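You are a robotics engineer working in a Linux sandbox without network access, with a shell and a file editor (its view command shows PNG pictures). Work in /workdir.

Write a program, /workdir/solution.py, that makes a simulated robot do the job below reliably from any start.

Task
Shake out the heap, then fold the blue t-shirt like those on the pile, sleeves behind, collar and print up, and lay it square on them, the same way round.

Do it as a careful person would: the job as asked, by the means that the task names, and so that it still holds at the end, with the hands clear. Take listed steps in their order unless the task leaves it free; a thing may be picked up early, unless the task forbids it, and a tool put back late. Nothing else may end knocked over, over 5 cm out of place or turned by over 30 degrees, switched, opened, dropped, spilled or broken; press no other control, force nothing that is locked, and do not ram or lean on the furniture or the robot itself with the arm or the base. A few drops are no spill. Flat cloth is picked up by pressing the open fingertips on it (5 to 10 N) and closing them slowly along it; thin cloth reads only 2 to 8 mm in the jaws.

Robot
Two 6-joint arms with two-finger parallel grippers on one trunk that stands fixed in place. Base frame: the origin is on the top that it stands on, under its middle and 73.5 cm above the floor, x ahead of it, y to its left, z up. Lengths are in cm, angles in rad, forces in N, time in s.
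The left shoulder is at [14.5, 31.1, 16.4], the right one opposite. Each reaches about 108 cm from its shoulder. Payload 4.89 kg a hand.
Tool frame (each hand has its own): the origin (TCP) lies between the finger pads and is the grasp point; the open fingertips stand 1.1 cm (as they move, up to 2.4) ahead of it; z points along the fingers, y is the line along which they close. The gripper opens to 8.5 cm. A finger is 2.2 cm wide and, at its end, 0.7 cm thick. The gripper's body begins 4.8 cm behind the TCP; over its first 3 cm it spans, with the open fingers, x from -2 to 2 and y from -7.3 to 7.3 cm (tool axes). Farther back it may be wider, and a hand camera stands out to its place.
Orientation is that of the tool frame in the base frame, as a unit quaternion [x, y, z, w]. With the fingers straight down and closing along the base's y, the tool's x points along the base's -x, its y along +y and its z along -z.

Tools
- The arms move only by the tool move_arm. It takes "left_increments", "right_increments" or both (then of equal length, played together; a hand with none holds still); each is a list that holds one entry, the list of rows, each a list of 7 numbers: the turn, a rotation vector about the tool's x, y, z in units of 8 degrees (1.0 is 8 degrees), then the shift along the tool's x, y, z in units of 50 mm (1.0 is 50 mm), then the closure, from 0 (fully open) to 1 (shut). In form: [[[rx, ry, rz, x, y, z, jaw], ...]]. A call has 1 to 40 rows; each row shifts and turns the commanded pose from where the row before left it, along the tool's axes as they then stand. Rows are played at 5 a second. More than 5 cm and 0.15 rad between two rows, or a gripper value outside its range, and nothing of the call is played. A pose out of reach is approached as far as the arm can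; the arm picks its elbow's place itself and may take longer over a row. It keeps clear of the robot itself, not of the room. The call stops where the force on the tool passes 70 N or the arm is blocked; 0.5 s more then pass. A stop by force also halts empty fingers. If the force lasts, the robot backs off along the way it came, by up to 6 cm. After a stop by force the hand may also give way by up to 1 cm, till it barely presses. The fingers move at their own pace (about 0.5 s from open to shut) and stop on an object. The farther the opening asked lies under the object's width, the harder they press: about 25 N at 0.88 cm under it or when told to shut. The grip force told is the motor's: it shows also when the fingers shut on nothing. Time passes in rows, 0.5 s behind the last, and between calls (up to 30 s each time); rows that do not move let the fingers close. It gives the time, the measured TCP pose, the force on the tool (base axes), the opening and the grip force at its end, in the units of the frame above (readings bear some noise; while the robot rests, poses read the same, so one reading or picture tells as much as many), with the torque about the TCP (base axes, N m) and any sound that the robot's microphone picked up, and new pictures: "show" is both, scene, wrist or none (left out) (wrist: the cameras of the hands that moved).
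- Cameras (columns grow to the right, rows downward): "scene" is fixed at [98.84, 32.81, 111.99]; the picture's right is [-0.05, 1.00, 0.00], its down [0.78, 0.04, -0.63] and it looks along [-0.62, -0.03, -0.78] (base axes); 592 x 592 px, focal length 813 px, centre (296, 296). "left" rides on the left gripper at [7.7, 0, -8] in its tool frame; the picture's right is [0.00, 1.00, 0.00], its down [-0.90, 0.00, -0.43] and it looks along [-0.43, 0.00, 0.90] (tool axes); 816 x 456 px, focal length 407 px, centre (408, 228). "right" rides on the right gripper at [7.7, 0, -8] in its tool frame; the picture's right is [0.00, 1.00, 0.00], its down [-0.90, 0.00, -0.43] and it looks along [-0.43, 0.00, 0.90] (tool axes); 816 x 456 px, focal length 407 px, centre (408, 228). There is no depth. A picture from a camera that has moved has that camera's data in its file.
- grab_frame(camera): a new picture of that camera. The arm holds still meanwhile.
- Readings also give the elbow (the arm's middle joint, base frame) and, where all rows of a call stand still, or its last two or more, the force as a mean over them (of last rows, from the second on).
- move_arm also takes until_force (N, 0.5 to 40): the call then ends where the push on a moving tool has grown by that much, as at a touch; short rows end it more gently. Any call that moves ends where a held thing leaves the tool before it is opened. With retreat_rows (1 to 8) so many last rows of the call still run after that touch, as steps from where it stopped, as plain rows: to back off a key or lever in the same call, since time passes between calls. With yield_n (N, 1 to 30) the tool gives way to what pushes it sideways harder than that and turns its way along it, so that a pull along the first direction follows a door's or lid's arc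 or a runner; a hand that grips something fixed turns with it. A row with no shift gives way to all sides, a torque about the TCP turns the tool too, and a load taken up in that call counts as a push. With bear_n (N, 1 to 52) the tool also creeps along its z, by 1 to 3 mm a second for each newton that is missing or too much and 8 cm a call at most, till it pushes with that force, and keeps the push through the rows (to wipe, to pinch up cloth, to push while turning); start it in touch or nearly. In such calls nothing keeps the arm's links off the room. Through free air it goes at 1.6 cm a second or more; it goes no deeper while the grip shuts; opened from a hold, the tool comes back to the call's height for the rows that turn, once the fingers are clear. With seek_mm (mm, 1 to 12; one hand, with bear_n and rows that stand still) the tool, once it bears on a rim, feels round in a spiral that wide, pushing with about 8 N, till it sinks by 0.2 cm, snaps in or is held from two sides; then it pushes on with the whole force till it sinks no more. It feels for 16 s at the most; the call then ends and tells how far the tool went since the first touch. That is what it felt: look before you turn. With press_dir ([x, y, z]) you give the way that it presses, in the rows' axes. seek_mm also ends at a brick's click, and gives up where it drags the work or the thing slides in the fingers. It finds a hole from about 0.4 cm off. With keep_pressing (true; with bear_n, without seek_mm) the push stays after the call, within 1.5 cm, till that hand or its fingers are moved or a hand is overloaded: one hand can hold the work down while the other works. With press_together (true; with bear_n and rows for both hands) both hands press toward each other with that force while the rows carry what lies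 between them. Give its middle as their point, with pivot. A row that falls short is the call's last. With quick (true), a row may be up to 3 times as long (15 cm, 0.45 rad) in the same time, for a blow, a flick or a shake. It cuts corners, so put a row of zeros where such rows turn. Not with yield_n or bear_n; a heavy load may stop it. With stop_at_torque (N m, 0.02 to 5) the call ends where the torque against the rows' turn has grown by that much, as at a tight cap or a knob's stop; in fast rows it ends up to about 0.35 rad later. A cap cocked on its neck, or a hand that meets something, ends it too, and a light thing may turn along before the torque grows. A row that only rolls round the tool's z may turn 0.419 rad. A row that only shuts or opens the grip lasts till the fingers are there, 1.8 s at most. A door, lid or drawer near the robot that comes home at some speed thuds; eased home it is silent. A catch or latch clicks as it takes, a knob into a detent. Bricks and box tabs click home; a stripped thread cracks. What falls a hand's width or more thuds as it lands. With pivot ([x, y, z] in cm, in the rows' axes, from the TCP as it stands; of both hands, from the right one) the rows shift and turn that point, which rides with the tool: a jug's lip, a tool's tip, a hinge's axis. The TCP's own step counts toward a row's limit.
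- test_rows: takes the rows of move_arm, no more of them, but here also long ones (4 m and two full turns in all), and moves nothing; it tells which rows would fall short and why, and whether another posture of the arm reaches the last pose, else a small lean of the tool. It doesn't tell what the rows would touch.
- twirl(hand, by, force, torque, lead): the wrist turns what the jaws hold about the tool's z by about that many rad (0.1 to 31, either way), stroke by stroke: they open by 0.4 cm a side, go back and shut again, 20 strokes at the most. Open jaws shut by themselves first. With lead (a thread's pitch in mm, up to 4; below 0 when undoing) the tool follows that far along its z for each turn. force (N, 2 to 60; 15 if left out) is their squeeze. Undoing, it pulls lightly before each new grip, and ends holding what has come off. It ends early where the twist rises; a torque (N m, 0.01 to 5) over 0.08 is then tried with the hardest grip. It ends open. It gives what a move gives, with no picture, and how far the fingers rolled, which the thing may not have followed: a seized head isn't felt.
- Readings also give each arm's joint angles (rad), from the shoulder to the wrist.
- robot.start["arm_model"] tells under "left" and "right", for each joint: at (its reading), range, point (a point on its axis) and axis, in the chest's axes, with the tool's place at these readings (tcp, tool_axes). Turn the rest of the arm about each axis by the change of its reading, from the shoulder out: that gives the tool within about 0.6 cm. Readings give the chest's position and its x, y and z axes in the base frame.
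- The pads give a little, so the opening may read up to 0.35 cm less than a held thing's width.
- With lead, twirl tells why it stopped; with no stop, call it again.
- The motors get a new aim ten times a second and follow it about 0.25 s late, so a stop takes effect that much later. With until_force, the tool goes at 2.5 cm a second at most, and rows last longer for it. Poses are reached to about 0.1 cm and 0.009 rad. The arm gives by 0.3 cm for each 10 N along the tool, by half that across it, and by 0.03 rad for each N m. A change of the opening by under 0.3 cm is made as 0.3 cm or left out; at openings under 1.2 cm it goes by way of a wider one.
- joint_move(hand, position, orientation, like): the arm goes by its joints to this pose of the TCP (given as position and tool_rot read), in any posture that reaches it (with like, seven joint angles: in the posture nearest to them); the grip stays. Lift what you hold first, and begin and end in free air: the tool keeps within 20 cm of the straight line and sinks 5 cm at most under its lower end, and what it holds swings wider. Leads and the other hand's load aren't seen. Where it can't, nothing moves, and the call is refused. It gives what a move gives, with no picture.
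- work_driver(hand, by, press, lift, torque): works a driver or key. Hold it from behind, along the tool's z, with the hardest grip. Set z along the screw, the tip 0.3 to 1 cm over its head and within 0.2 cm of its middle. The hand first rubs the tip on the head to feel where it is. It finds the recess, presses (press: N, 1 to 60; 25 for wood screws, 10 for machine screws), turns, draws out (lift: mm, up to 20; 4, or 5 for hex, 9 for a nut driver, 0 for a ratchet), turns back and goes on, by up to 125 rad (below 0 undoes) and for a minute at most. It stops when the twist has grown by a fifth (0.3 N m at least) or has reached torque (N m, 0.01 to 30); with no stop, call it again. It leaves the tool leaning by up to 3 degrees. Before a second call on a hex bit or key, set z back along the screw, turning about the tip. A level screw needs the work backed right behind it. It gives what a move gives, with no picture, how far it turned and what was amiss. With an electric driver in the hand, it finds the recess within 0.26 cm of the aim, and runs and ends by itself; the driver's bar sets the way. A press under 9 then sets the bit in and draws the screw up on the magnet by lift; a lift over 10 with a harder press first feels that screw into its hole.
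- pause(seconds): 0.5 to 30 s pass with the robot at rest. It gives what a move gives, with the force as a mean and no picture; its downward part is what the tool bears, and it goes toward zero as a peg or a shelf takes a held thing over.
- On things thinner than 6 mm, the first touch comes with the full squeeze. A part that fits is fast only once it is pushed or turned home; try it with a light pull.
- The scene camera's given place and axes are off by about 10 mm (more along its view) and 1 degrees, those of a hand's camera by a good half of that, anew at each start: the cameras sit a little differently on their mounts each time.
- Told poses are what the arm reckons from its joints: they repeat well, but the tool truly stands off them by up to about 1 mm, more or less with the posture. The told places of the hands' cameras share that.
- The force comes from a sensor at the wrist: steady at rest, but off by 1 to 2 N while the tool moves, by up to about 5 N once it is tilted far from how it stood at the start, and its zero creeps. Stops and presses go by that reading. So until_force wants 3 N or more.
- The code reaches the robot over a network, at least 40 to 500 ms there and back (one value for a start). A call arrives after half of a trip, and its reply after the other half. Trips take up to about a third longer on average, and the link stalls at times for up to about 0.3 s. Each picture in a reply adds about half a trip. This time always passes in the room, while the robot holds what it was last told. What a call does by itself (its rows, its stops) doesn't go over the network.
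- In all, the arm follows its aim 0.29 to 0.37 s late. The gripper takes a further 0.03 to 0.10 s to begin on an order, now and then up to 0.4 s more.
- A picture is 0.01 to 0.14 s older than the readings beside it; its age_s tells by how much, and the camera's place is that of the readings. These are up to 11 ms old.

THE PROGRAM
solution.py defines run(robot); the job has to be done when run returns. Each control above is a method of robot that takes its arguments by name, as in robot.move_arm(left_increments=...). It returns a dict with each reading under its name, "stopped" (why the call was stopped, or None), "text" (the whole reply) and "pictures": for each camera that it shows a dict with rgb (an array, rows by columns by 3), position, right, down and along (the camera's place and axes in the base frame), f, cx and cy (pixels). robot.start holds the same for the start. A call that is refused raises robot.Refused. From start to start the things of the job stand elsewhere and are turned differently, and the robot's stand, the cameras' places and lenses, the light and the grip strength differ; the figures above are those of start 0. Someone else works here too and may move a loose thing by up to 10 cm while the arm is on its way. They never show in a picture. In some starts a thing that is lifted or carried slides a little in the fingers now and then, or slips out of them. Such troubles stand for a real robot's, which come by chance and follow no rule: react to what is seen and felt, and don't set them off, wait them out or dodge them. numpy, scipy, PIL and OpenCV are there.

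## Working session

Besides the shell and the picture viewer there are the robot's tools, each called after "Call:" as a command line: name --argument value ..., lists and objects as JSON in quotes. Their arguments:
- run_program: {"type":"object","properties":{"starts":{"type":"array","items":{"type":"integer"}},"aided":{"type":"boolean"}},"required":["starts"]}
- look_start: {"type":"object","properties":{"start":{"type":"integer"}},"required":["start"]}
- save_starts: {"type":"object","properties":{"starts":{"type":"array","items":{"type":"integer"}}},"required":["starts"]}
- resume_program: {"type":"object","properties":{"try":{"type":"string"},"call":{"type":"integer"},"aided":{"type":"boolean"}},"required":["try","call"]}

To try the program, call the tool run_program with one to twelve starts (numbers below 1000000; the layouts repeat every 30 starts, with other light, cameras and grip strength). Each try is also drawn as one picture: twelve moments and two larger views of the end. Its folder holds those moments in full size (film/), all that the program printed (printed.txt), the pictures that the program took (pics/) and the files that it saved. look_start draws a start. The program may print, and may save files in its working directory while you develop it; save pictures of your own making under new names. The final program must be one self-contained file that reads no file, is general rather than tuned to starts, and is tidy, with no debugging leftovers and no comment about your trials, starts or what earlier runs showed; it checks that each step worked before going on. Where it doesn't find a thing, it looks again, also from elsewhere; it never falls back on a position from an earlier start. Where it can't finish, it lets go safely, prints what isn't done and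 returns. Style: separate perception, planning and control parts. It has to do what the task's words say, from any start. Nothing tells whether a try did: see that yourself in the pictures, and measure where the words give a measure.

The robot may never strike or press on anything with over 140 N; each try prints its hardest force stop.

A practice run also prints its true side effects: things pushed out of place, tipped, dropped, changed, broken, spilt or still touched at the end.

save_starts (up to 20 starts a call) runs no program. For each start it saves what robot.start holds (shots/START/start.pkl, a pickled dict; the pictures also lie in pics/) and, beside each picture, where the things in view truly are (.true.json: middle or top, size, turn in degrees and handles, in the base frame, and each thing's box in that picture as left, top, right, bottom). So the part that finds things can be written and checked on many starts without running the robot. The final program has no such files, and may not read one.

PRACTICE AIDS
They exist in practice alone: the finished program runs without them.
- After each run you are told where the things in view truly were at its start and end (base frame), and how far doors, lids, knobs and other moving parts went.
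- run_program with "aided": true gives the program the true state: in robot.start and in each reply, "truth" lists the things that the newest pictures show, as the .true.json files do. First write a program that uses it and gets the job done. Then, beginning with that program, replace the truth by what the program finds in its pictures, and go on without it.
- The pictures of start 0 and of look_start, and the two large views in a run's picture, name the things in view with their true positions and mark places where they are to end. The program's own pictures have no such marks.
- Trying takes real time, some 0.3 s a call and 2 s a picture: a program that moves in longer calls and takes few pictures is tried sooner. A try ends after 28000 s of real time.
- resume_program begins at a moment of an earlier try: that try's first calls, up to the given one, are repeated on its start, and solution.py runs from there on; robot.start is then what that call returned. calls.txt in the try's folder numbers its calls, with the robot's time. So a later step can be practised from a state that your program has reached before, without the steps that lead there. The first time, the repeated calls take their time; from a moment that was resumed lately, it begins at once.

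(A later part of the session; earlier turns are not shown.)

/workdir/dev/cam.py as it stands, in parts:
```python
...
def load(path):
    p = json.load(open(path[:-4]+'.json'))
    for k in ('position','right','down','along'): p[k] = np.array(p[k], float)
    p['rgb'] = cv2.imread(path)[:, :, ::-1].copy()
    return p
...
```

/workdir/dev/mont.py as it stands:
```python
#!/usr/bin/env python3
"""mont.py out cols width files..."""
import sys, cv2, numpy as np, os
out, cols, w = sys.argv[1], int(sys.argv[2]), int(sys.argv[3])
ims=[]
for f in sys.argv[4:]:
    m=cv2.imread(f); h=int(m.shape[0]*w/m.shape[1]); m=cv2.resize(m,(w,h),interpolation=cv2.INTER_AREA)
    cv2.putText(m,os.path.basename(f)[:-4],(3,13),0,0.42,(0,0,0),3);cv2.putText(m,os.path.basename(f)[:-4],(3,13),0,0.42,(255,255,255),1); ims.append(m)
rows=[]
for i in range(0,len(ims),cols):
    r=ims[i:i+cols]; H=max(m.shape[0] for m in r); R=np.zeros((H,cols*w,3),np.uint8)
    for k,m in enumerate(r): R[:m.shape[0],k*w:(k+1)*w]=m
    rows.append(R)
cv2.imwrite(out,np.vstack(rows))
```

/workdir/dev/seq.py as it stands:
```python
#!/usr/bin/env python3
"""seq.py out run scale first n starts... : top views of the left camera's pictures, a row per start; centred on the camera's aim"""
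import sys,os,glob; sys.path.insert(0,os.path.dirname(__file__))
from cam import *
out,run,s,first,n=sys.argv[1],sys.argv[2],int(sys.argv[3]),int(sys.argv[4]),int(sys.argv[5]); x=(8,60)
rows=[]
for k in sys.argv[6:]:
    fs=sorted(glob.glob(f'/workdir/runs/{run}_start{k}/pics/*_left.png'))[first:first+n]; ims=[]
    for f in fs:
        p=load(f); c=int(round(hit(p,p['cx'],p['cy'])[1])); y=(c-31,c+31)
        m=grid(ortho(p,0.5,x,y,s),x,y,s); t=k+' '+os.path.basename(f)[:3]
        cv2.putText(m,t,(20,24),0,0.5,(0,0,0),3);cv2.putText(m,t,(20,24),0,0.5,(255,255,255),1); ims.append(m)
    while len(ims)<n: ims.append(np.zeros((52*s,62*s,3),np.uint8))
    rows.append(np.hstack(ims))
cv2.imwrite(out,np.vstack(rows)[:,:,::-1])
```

Call:
run_program --starts '[2,7,8,10,11,13,14,15,16,17,19,22]' --aided true

```text
start 2: the program ran to its end; ended at 41 s after 13 calls; force stops 0; side effects: none; picture: runs/016_start2/film.png
truly, at the start (base frame, cm): blue t-shirt middle [22.7, 24.9, 3.0], its own corners (two of the hem, then the upper outer ends) [[23.5, 17.8, 0.2], [22.9, 23.3, 0.1], [32.9, 28.5, 0.1], [15.2, 18.9, 0.1]], the middle of its top edge [25.4, 33.5, 0.4], 20% lying open; folded blue t-shirt middle [28.5, -9.3, 3.7], turned 81.0 degrees; folded blue t-shirt middle [27.5, -9.0, 1.6], turned 78.0 degrees; small grey board middle [27.9, -9.6, 0.3], turned 80.0 degrees
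truly, at the end (base frame, cm): blue t-shirt middle [46.5, 26.6, 1.5], its own corners (two of the hem, then the upper outer ends) [[44.0, 32.4, 0.1], [43.2, 34.9, 1.0], [48.7, 45.7, 0.4], [48.5, 4.5, 0.9]], the middle of its top edge [37.7, 24.8, 0.2], 34% lying open; folded blue t-shirt middle [28.5, -9.3, 3.7], turned 81.0 degrees
2 (1, 0, 4.5, 15) FAILED NoWay('no hold of 0')

start 7: the program ran to its end; ended at 128 s after 43 calls; force stops 0; side effects: none; picture: runs/016_start7/film.png
truly, at the start (base frame, cm): blue t-shirt middle [22.7, 24.9, 3.0], its own corners (two of the hem, then the upper outer ends) [[23.5, 17.8, 0.2], [22.9, 23.3, 0.1], [32.9, 28.5, 0.1], [15.2, 18.9, 0.1]], the middle of its top edge [25.4, 33.5, 0.4], 20% lying open; folded blue t-shirt middle [31.7, -25.7, 3.7], turned 76.0 degrees; folded blue t-shirt middle [30.7, -25.7, 1.6], turned 73.0 degrees; small grey board middle [31.0, -26.0, 0.3], turned 75.0 degrees
truly, at the end (base frame, cm): blue t-shirt middle [33.8, -26.7, 6.2], its own corners (two of the hem, then the upper outer ends) [[24.1, -28.0, 4.9], [26.1, -25.1, 5.3], [30.0, -29.2, 5.4], [33.3, -25.6, 6.6]], the middle of its top edge [22.7, -23.4, 4.9], 27% lying open; folded blue t-shirt middle [31.6, -25.7, 3.7], turned 76.0 degrees; folded blue t-shirt middle [30.7, -25.6, 1.6], turned 74.0 degrees; small grey board middle [31.0, -26.0, 0.3], turned 75.0 degrees
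7 (1, 45, 4.5, 12) 8.5

start 8: the program ran to its end; ended at 122 s after 43 calls; force stops 0; side effects: none; picture: runs/016_start8/film.png
truly, at the start (base frame, cm): blue t-shirt middle [22.7, 24.9, 3.0], its own corners (two of the hem, then the upper outer ends) [[23.5, 17.8, 0.2], [22.9, 23.3, 0.1], [32.9, 28.5, 0.1], [15.2, 18.9, 0.1]], the middle of its top edge [25.4, 33.5, 0.4], 20% lying open; folded blue t-shirt middle [30.8, -24.3, 3.7], turned 78.0 degrees; folded blue t-shirt middle [29.8, -24.2, 1.6], turned 75.0 degrees; small grey board middle [30.2, -24.6, 0.3], turned 77.0 degrees
truly, at the end (base frame, cm): blue t-shirt middle [32.5, -24.4, 6.0], its own corners (two of the hem, then the upper outer ends) [[24.3, -24.7, 4.9], [24.3, -19.0, 5.0], [28.1, -27.5, 5.6], [32.4, -21.3, 5.5]], the middle of its top edge [21.3, -21.8, 4.9], 29% lying open; folded blue t-shirt middle [30.8, -24.3, 3.7], turned 78.0 degrees; folded blue t-shirt middle [29.8, -24.1, 1.6], turned 75.0 degrees; small grey board middle [30.2, -24.6, 0.3], turned 77.0 degrees
8 (1, 0, 6, 12) 8.7

start 10: the program ran to its end; ended at 116 s after 43 calls; force stops 0; side effects: none; picture: runs/016_start10/film.png
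truly, at the start (base frame, cm): blue t-shirt middle [22.7, 24.9, 3.0], its own corners (two of the hem, then the upper outer ends) [[23.5, 17.8, 0.2], [22.9, 23.3, 0.1], [32.9, 28.5, 0.1], [15.2, 18.9, 0.1]], the middle of its top edge [25.4, 33.5, 0.4], 20% lying open; folded blue t-shirt middle [31.9, -12.0, 3.7], turned 89.0 degrees; folded blue t-shirt middle [30.9, -12.2, 1.6], turned 86.0 degrees; small grey board middle [31.4, -12.4, 0.3], turned 87.0 degrees
truly, at the end (base frame, cm): blue t-shirt middle [33.4, -13.7, 7.2], its own corners (two of the hem, then the upper outer ends) [[31.7, -7.0, 4.9], [34.3, -12.8, 7.1], [35.1, -6.1, 4.9], [24.1, -20.0, 4.9]], the middle of its top edge [30.5, -11.1, 5.5], 21% lying open; folded blue t-shirt middle [31.9, -12.0, 3.7], turned 89.0 degrees; folded blue t-shirt middle [30.9, -12.2, 1.6], turned 86.0 degrees; small grey board middle [31.4, -12.4, 0.3], turned 87.0 degrees
10 (1, 45, 6, 13) 11.8

start 11: the program ran to its end; ended at 136 s after 43 calls; force stops 0; side effects: none; picture: runs/016_start11/film.png
truly, at the start (base frame, cm): blue t-shirt middle [22.7, 24.9, 3.0], its own corners (two of the hem, then the upper outer ends) [[23.5, 17.8, 0.2], [22.9, 23.3, 0.1], [32.9, 28.5, 0.1], [15.2, 18.9, 0.1]], the middle of its top edge [25.4, 33.5, 0.4], 20% lying open; folded blue t-shirt middle [31.8, -21.8, 3.7], turned 95.0 degrees; folded blue t-shirt middle [30.6, -22.5, 1.6], turned 92.0 degrees; small grey board middle [31.3, -22.3, 0.3], turned 94.0 degrees
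truly, at the end (base frame, cm): blue t-shirt middle [33.6, -21.9, 6.2], its own corners (two of the hem, then the upper outer ends) [[24.8, -25.7, 5.0], [25.1, -23.5, 5.9], [30.7, -26.1, 4.9], [34.1, -19.8, 6.7]], the middle of its top edge [22.2, -22.1, 5.0], 25% lying open; folded blue t-shirt middle [31.8, -21.8, 3.7], turned 95.0 degrees; folded blue t-shirt middle [30.6, -22.5, 1.6], turned 92.0 degrees; small grey board middle [31.3, -22.3, 0.3], turned 94.0 degrees
11 (1, 45, 8, 12) 9.0

start 13: the program ran to its end; ended at 117 s after 44 calls; force stops 0; side effects: none; picture: runs/016_start13/film.png
truly, at the start (base frame, cm): blue t-shirt middle [22.7, 24.9, 3.0], its own corners (two of the hem, then the upper outer ends) [[23.5, 17.8, 0.2], [22.9, 23.3, 0.1], [32.9, 28.5, 0.1], [15.2, 18.9, 0.1]], the middle of its top edge [25.4, 33.5, 0.4], 20% lying open; folded blue t-shirt middle [33.4, -18.7, 3.7], turned 96.0 degrees; folded blue t-shirt middle [32.2, -19.5, 1.6], turned 94.0 degrees; small grey board middle [32.9, -19.2, 0.3], turned 95.0 degrees
truly, at the end (base frame, cm): blue t-shirt middle [35.2, -18.1, 6.1], its own corners (two of the hem, then the upper outer ends) [[27.5, -20.1, 4.9], [26.9, -15.9, 4.9], [35.0, -20.4, 5.7], [32.3, -17.1, 6.3]], the middle of its top edge [23.5, -19.2, 5.0], 29% lying open; folded blue t-shirt middle [33.4, -18.7, 3.7], turned 96.0 degrees; folded blue t-shirt middle [32.2, -19.5, 1.6], turned 94.0 degrees; small grey board middle [32.9, -19.2, 0.3], turned 95.0 degrees
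13 (1, 25, 5, 13) 9.6

start 14: the program ran to its end; ended at 120 s after 43 calls; force stops 0; side effects: none; picture: runs/016_start14/film.png
truly, at the start (base frame, cm): blue t-shirt middle [22.7, 24.9, 3.0], its own corners (two of the hem, then the upper outer ends) [[23.5, 17.8, 0.2], [22.9, 23.3, 0.1], [32.9, 28.5, 0.1], [15.2, 18.9, 0.1]], the middle of its top edge [25.4, 33.5, 0.4], 20% lying open; folded blue t-shirt middle [30.4, -22.5, 3.7], turned 100.0 degrees; folded blue t-shirt middle [29.4, -23.7, 1.6], turned 98.0 degrees; small grey board middle [30.0, -23.1, 0.3], turned 99.0 degrees
truly, at the end (base frame, cm): blue t-shirt middle [32.4, -22.4, 6.1], its own corners (two of the hem, then the upper outer ends) [[22.9, -26.4, 4.9], [23.7, -22.0, 4.9], [33.2, -26.1, 5.7], [30.5, -21.8, 6.5]], the middle of its top edge [21.1, -23.7, 5.2], 28% lying open; folded blue t-shirt middle [30.4, -22.5, 3.7], turned 100.0 degrees; folded blue t-shirt middle [29.4, -23.7, 1.6], turned 98.0 degrees; small grey board middle [30.0, -23.1, 0.3], turned 99.0 degrees
14 (1, 25, 4, 12) 9.6

start 15: the program ran to its end; ended at 38 s after 13 calls; force stops 0; side effects: none; picture: runs/016_start15/film.png
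truly, at the start (base frame, cm): blue t-shirt middle [22.7, 24.9, 3.0], its own corners (two of the hem, then the upper outer ends) [[23.5, 17.8, 0.2], [22.9, 23.3, 0.1], [32.9, 28.5, 0.1], [15.2, 18.9, 0.1]], the middle of its top edge [25.4, 33.5, 0.4], 20% lying open; folded blue t-shirt middle [28.9, -13.1, 3.7], turned 109.0 degrees; folded blue t-shirt middle [28.0, -14.1, 1.6], turned 107.0 degrees; small grey board middle [28.5, -13.7, 0.3], turned 108.0 degrees
truly, at the end (base frame, cm): blue t-shirt middle [46.1, 22.9, 1.5], its own corners (two of the hem, then the upper outer ends) [[40.4, 29.1, 0.2], [42.1, 30.9, 0.5], [47.6, 42.0, 0.3], [49.9, 0.5, 1.1]], the middle of its top edge [37.4, 20.2, 0.2], 35% lying open; folded blue t-shirt middle [28.9, -13.1, 3.7], turned 109.0 degrees
15 (1, 45, 5, 14) FAILED NoWay('no hold of 0')

start 16: the program ran to its end; ended at 136 s after 52 calls; force stops 0; side effects: none; picture: runs/016_start16/film.png
truly, at the start (base frame, cm): blue t-shirt middle [22.7, 24.9, 3.0], its own corners (two of the hem, then the upper outer ends) [[23.5, 17.8, 0.2], [22.9, 23.3, 0.1], [32.9, 28.5, 0.1], [15.2, 18.9, 0.1]], the middle of its top edge [25.4, 33.5, 0.4], 20% lying open; folded blue t-shirt middle [32.6, -24.1, 3.7], turned 112.0 degrees; folded blue t-shirt middle [31.8, -24.9, 1.6], turned 109.0 degrees; small grey board middle [32.3, -24.7, 0.3], turned 111.0 degrees
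truly, at the end (base frame, cm): blue t-shirt middle [34.4, -23.5, 6.2], its own corners (two of the hem, then the upper outer ends) [[25.6, -29.3, 4.9], [25.1, -23.2, 4.9], [35.1, -27.4, 4.9], [31.5, -22.0, 5.8]], the middle of its top edge [24.1, -27.3, 5.1], 27% lying open; folded blue t-shirt middle [32.6, -24.1, 3.7], turned 112.0 degrees; folded blue t-shirt middle [31.8, -24.9, 1.6], turned 109.0 degrees; small grey board middle [32.3, -24.7, 0.3], turned 111.0 degrees
16 (0, 25, 6, 12) 9.9

start 17: the program ran to its end; ended at 150 s after 52 calls; force stops 0; side effects: none; picture: runs/016_start17/film.png
truly, at the start (base frame, cm): blue t-shirt middle [22.7, 24.9, 3.0], its own corners (two of the hem, then the upper outer ends) [[23.5, 17.8, 0.2], [22.9, 23.3, 0.1], [32.9, 28.5, 0.1], [15.2, 18.9, 0.1]], the middle of its top edge [25.4, 33.5, 0.4], 20% lying open; folded blue t-shirt middle [35.1, -23.5, 3.7], turned 80.0 degrees; folded blue t-shirt middle [34.1, -23.3, 1.6], turned 77.0 degrees; small grey board middle [34.5, -23.9, 0.3], turned 79.0 degrees
truly, at the end (base frame, cm): blue t-shirt middle [37.5, -23.9, 6.3], its own corners (two of the hem, then the upper outer ends) [[27.5, -24.9, 4.9], [32.9, -27.2, 4.9], [35.1, -25.2, 4.9], [34.5, -20.8, 6.3]], the middle of its top edge [26.3, -21.0, 5.2], 29% lying open; folded blue t-shirt middle [35.1, -23.5, 3.7], turned 80.0 degrees; folded blue t-shirt middle [34.1, -23.3, 1.6], turned 77.0 degrees; small grey board middle [34.5, -23.9, 0.3], turned 79.0 degrees
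17 (0, 45, 4, 12) 9.4

start 19: the program ran to its end; ended at 136 s after 52 calls; force stops 0; side effects: none; picture: runs/016_start19/film.png
truly, at the start (base frame, cm): blue t-shirt middle [22.7, 24.9, 3.0], its own corners (two of the hem, then the upper outer ends) [[23.5, 17.8, 0.2], [22.9, 23.3, 0.1], [32.9, 28.5, 0.1], [15.2, 18.9, 0.1]], the middle of its top edge [25.4, 33.5, 0.4], 20% lying open; folded blue t-shirt middle [31.1, -24.2, 3.7], turned 112.0 degrees; folded blue t-shirt middle [30.3, -25.0, 1.6], turned 109.0 degrees; small grey board middle [30.8, -24.9, 0.3], turned 111.0 degrees
truly, at the end (base frame, cm): blue t-shirt middle [32.9, -24.2, 6.1], its own corners (two of the hem, then the upper outer ends) [[25.1, -31.5, 4.9], [26.1, -30.8, 4.9], [30.4, -28.2, 4.9], [34.6, -21.9, 6.9]], the middle of its top edge [22.1, -26.9, 5.7], 26% lying open; folded blue t-shirt middle [31.1, -24.2, 3.7], turned 112.0 degrees; folded blue t-shirt middle [30.3, -25.0, 1.6], turned 110.0 degrees; small grey board middle [30.8, -24.9, 0.3], turned 111.0 degrees
19 (0, 25, 8, 14) 8.4

start 22: the program ran to its end; ended at 137 s after 52 calls; force stops 0; side effects: none; picture: runs/016_start22/film.png
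truly, at the start (base frame, cm): blue t-shirt middle [22.7, 24.9, 3.0], its own corners (two of the hem, then the upper outer ends) [[23.5, 17.8, 0.2], [22.9, 23.3, 0.1], [32.9, 28.5, 0.1], [15.2, 18.9, 0.1]], the middle of its top edge [25.4, 33.5, 0.4], 20% lying open; folded blue t-shirt middle [33.4, -12.0, 3.7], turned 84.0 degrees; small grey board middle [32.9, -12.4, 0.3], turned 82.0 degrees
truly, at the end (base frame, cm): blue t-shirt middle [35.6, -13.0, 6.2], its own corners (two of the hem, then the upper outer ends) [[25.4, -13.5, 4.9], [27.6, -9.8, 4.9], [34.0, -16.0, 4.8], [32.9, -12.6, 7.1]], the middle of its top edge [24.6, -11.1, 4.9], 28% lying open; folded blue t-shirt middle [33.4, -12.0, 3.7], turned 84.0 degrees; folded blue t-shirt middle [32.4, -11.6, 1.6], turned 81.0 degrees; small grey board middle [32.9, -12.4, 0.3], turned 82.0 degrees
22 (0, 0, 5, 14) 9.2
```

```bash
cd /workdir
cat > dev/fin.py <<'E'
#!/usr/bin/env python3
"""fin.py out run idx starts... : the end on the pile, in the pile's frame with its true outline, and the oblique view"""
import sys,os,glob,json; sys.path.insert(0,os.path.dirname(__file__))
from cam import *
PILES={}
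for k in range(30):
    for f in glob.glob(f'/workdir/shots/{k}/pics/*.true.json'):
        for t in json.load(open(f))['things']:
            if t['name'].startswith('folded') and t['centre'][2]>3: PILES[k]=t
def pileview(p,t,z=6.5,s=9):
    a=np.radians(t['yaw']-90); o=np.array([np.cos(a),np.sin(a)]); w=np.array([-o[1],o[0]])
    A,B=np.meshgrid(np.arange(-17,17,1/s),np.arange(-15,15,1/s),indexing='ij')
    P=np.array(t['centre'][:2])+A[...,None]*o+B[...,None]*w; D=np.dstack([P,np.full_like(A,z)])-p['position']; d=D@p['along']
    m=cv2.remap(p['rgb'],((D@p['right'])/d*p['f']+p['cx']).astype('f4'),((D@p['down'])/d*p['f']+p['cy']).astype('f4'),cv2.INTER_CUBIC)
    m=np.clip(m*(150/np.percentile(m[...,1],60)),0,255).astype('u1')
    cv2.rectangle(m,(round((15-9.45)*s),round((17-11.45)*s)),(round((15+9.45)*s),round((17+11.45)*s)),(255,255,0),1); return m
if __name__=='__main__':
    out,run,idx=sys.argv[1:4]; ims=[]
    for k in sys.argv[4:]:
        fs=sorted(glob.glob(f'/workdir/runs/{run}_start{k}/pics/*_left.png')); m=pileview(load(fs[int(idx)]),PILES[int(k)%30])
        cv2.putText(m,k,(4,16),0,0.6,(0,0,0),3);cv2.putText(m,k,(4,16),0,0.6,(255,255,255),1)
        if idx=='-2': o=cv2.resize(load(fs[-1])['rgb'][60:400,208:608],(270,230),interpolation=cv2.INTER_AREA); m=np.vstack([m,o])
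        ims.append(m)
    c=min(6,len(ims)) if len(ims)!=10 else 5
    while len(ims)%c: ims.append(ims[0]*0)
    cv2.imwrite(out,np.vstack([np.hstack(ims[i:i+c]) for i in range(0,len(ims),c)])[:,:,::-1])
E
python3 dev/fin.py /tmp/a.png 016 -2 7 8 10 11 13 14 16 17 19 22
```

```text
(no output)
```

View /tmp/a.png

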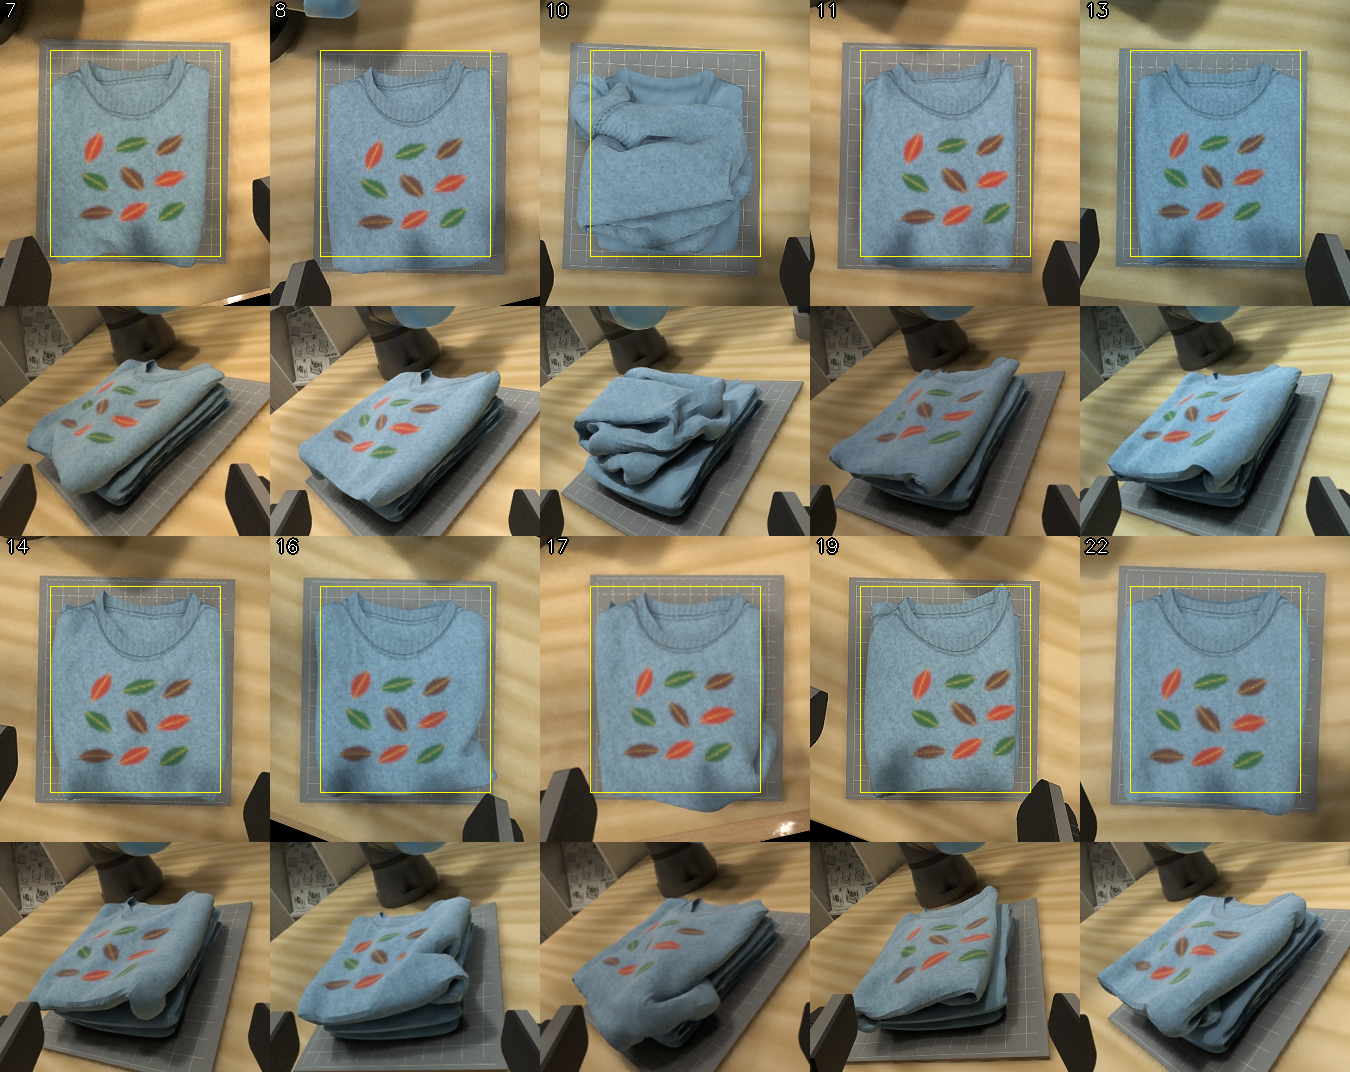

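```bash
cd /workdir; python3 dev/seq.py /tmp/a.png 016 4 2 4 2 10 7 13 16 17 22; python3 dev/mont.py /tmp/b.png 6 250 $(for k in 7 8 11 13 14 16 17 19 22; do ls runs/016_start$k/pics/*_scene.png | sed -n 2p; done; for k in 16 17 22; do ls runs/016_start$k/pics/*_scene.png | sed -n 3p; done); grep -h "SPAN" runs/016_start{2,7,8,10,11,13,14,15,16,17,19,22}/log.txt | cut -c6-9 | tr '\n' ' '; for k in 7 8 11 13 14 16 17 19 22; do grep -A1 "^#.*grab" runs/016_start$k/log.txt | grep -o "open [0-9.]*" | cut -c6- | tr '\n' ' '; grep END runs/016_start$k/log.txt; done
```

```text
40.0 47.1 43.5 30.2 47.6 44.0 46.4 36.9 43.0 43.6 43.5 47.6 0.2 0.69 0.17 0.76 0.53 0.1 0.27 0.27 END {'left': ([22.6, -30.8, 7.2], [-49.0, -6.0]), 'right': ([40.0, -35.2, 7.1], [-19.0, 34.0])}
0.2 0.66 0.17 0.76 0.52 0.11 0.29 0.29 END {'left': ([24.8, -15.5, 6.4], [-0.0, -10.0]), 'right': ([42.5, -19.3, 6.3], [0.0, -0.0])}
0.2 0.71 0.21 0.77 0.51 0.08 0.25 0.25 END {'left': ([24.7, -28.0, 7.1], [-34.0, -25.0]), 'right': ([42.6, -26.5, 7.1], [-14.0, 35.0])}
0.2 0.63 0.16 0.77 0.51 0.11 0.29 0.29 END {'left': ([26.5, -26.4, 6.7], [-12.0, -25.0]), 'right': ([44.5, -24.5, 6.7], [-3.0, 25.0])}
0.2 0.69 0.13 0.76 0.51 0.1 0.28 0.28 END {'left': ([24.5, -31.0, 6.8], [-24.0, -45.0]), 'right': ([41.5, -28.0, 6.8], [-14.0, 15.0])}
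0.2 0.66 0.15 0.58 0.14 0.69 0.5 0.09 0.27 0.27 END {'left': ([44.1, -26.5, 6.8], [-20.0, -7.0]), 'right': ([28.3, -32.8, 6.8], [-9.0, 13.0])}
0.2 0.65 0.14 0.57 0.16 0.68 0.51 0.15 0.29 0.29 END {'left': ([26.6, -29.6, 7.2], [-32.0, -26.0]), 'right': ([43.7, -32.6, 7.2], [8.0, 44.0])}
0.2 0.66 0.16 0.57 0.19 0.72 0.5 0.09 0.26 0.26 END {'left': ([26.3, -32.2, 6.8], [-9.0, -17.0]), 'right': ([42.6, -25.6, 6.7], [-19.0, 14.0])}
0.2 0.66 0.16 0.51 0.16 0.61 0.51 0.09 0.28 0.28 END {'left': ([25.4, -18.9, 6.4], [10.0, -10.0]), 'right': ([42.5, -20.7, 6.4], [-0.0, 0.0])}
```

View /tmp/a.png

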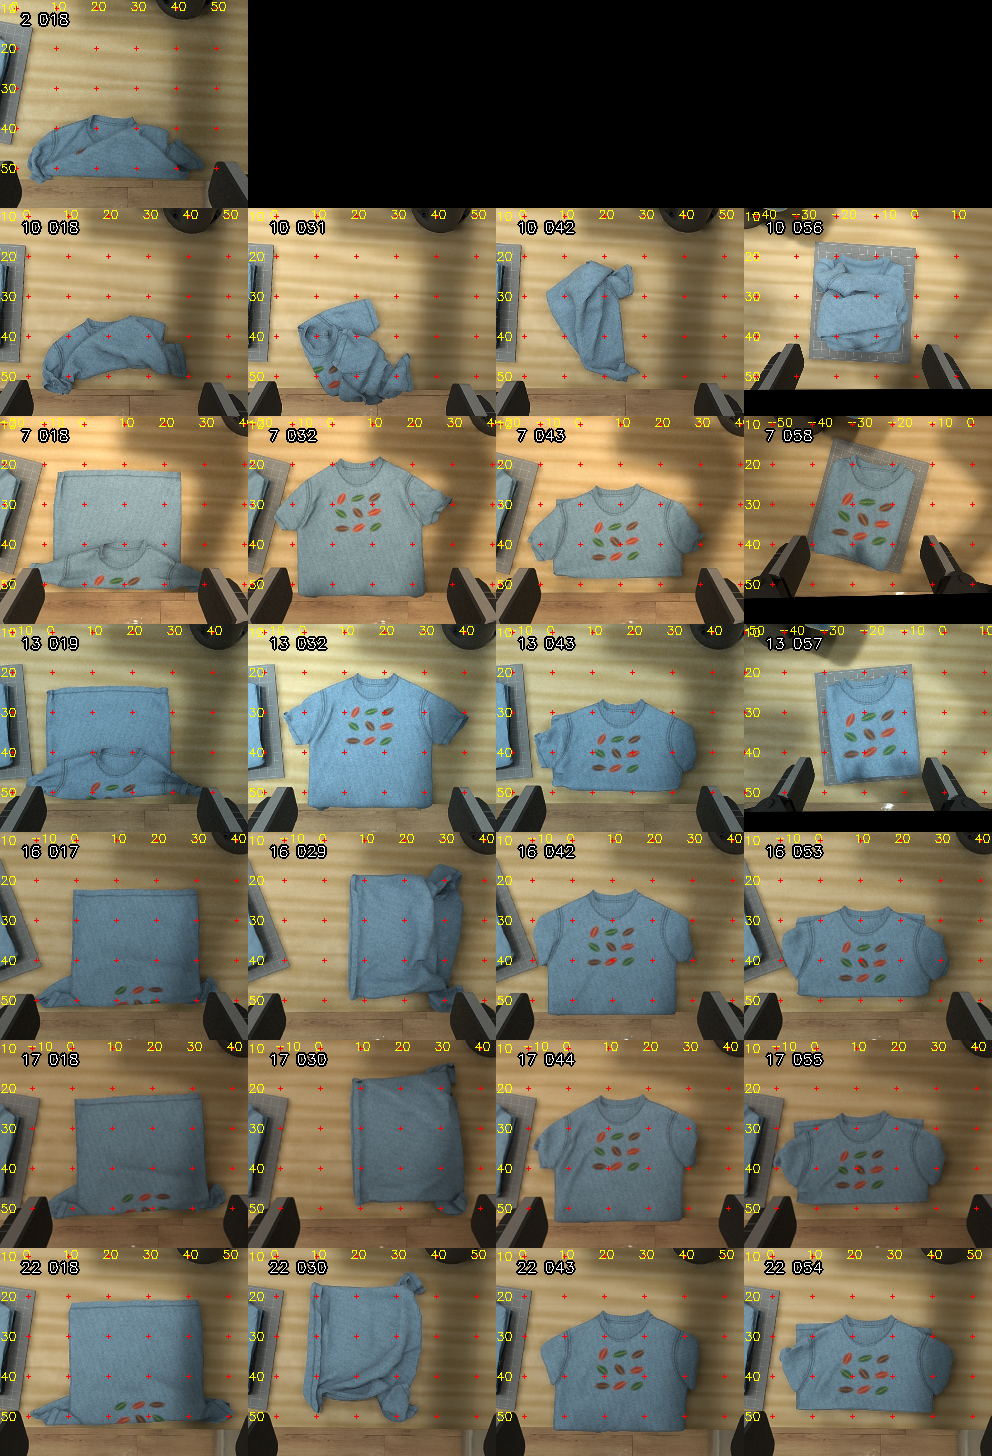

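View /tmp/b.png

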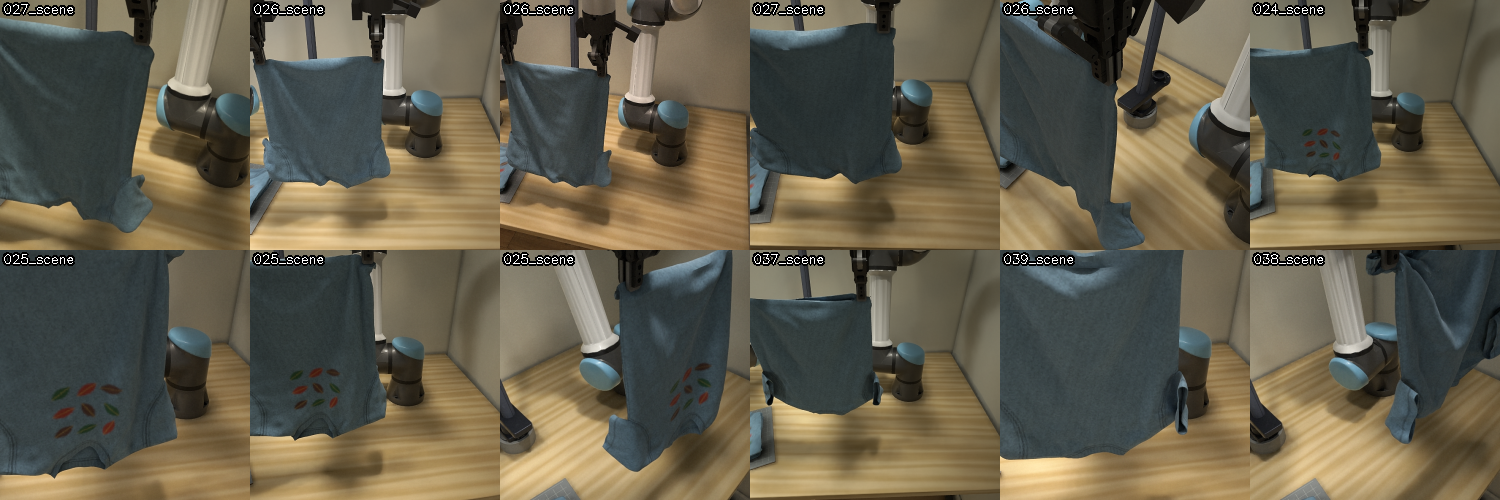

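```bash
cd /workdir; ls dev runs | head -100; wc -l dev/*.py
```

```text
dev:
base0.py
build.sh
cam.py
dbg.py
e1.py
e2.py
e2b.py
e3.py
e4.py
ehelp.py
fake.py
fin.py
lib.py
mont.py
om.py
p0_head.py
p1_see.py
p2_arm.py
p4_ctl.py
seq.py

runs:
002_start1
004_start0
005_start0
006_start0
006_start2
006_start20
006_start27
007_start2
007_start6
008_start2
009_start1
009_start10
009_start11
009_start13
009_start15
009_start16
009_start2
009_start5
009_start6
009_start7
009_start8
009_start9
010_start1
010_start10
010_start11
010_start13
010_start15
010_start16
010_start2
010_start5
010_start6
010_start7
010_start8
010_start9
011_start2
012_start2
013_start2
014_start10
014_start11
014_start14
014_start15
014_start16
014_start17
014_start19
014_start2
014_start21
014_start27
014_start7
014_start8
015_start10
015_start11
015_start14
015_start15
015_start16
015_start17
015_start19
015_start2
015_start22
015_start27
015_start7
015_start8
016_start10
016_start11
016_start13
016_start14
016_start15
016_start16
016_start17
016_start19
016_start2
016_start22
016_start7
016_start8
  142 dev/base0.py
   25 dev/cam.py
   32 dev/dbg.py
   51 dev/e1.py
   28 dev/e2.py
   20 dev/e2b.py
   82 dev/e3.py
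   74 dev/e4.py
   32 dev/ehelp.py
   30 dev/fake.py
   26 dev/fin.py
  557 dev/lib.py
   14 dev/mont.py
   11 dev/om.py
   55 dev/p0_head.py
   81 dev/p1_see.py
  290 dev/p2_arm.py
  131 dev/p4_ctl.py
   15 dev/seq.py
 1696 total
```

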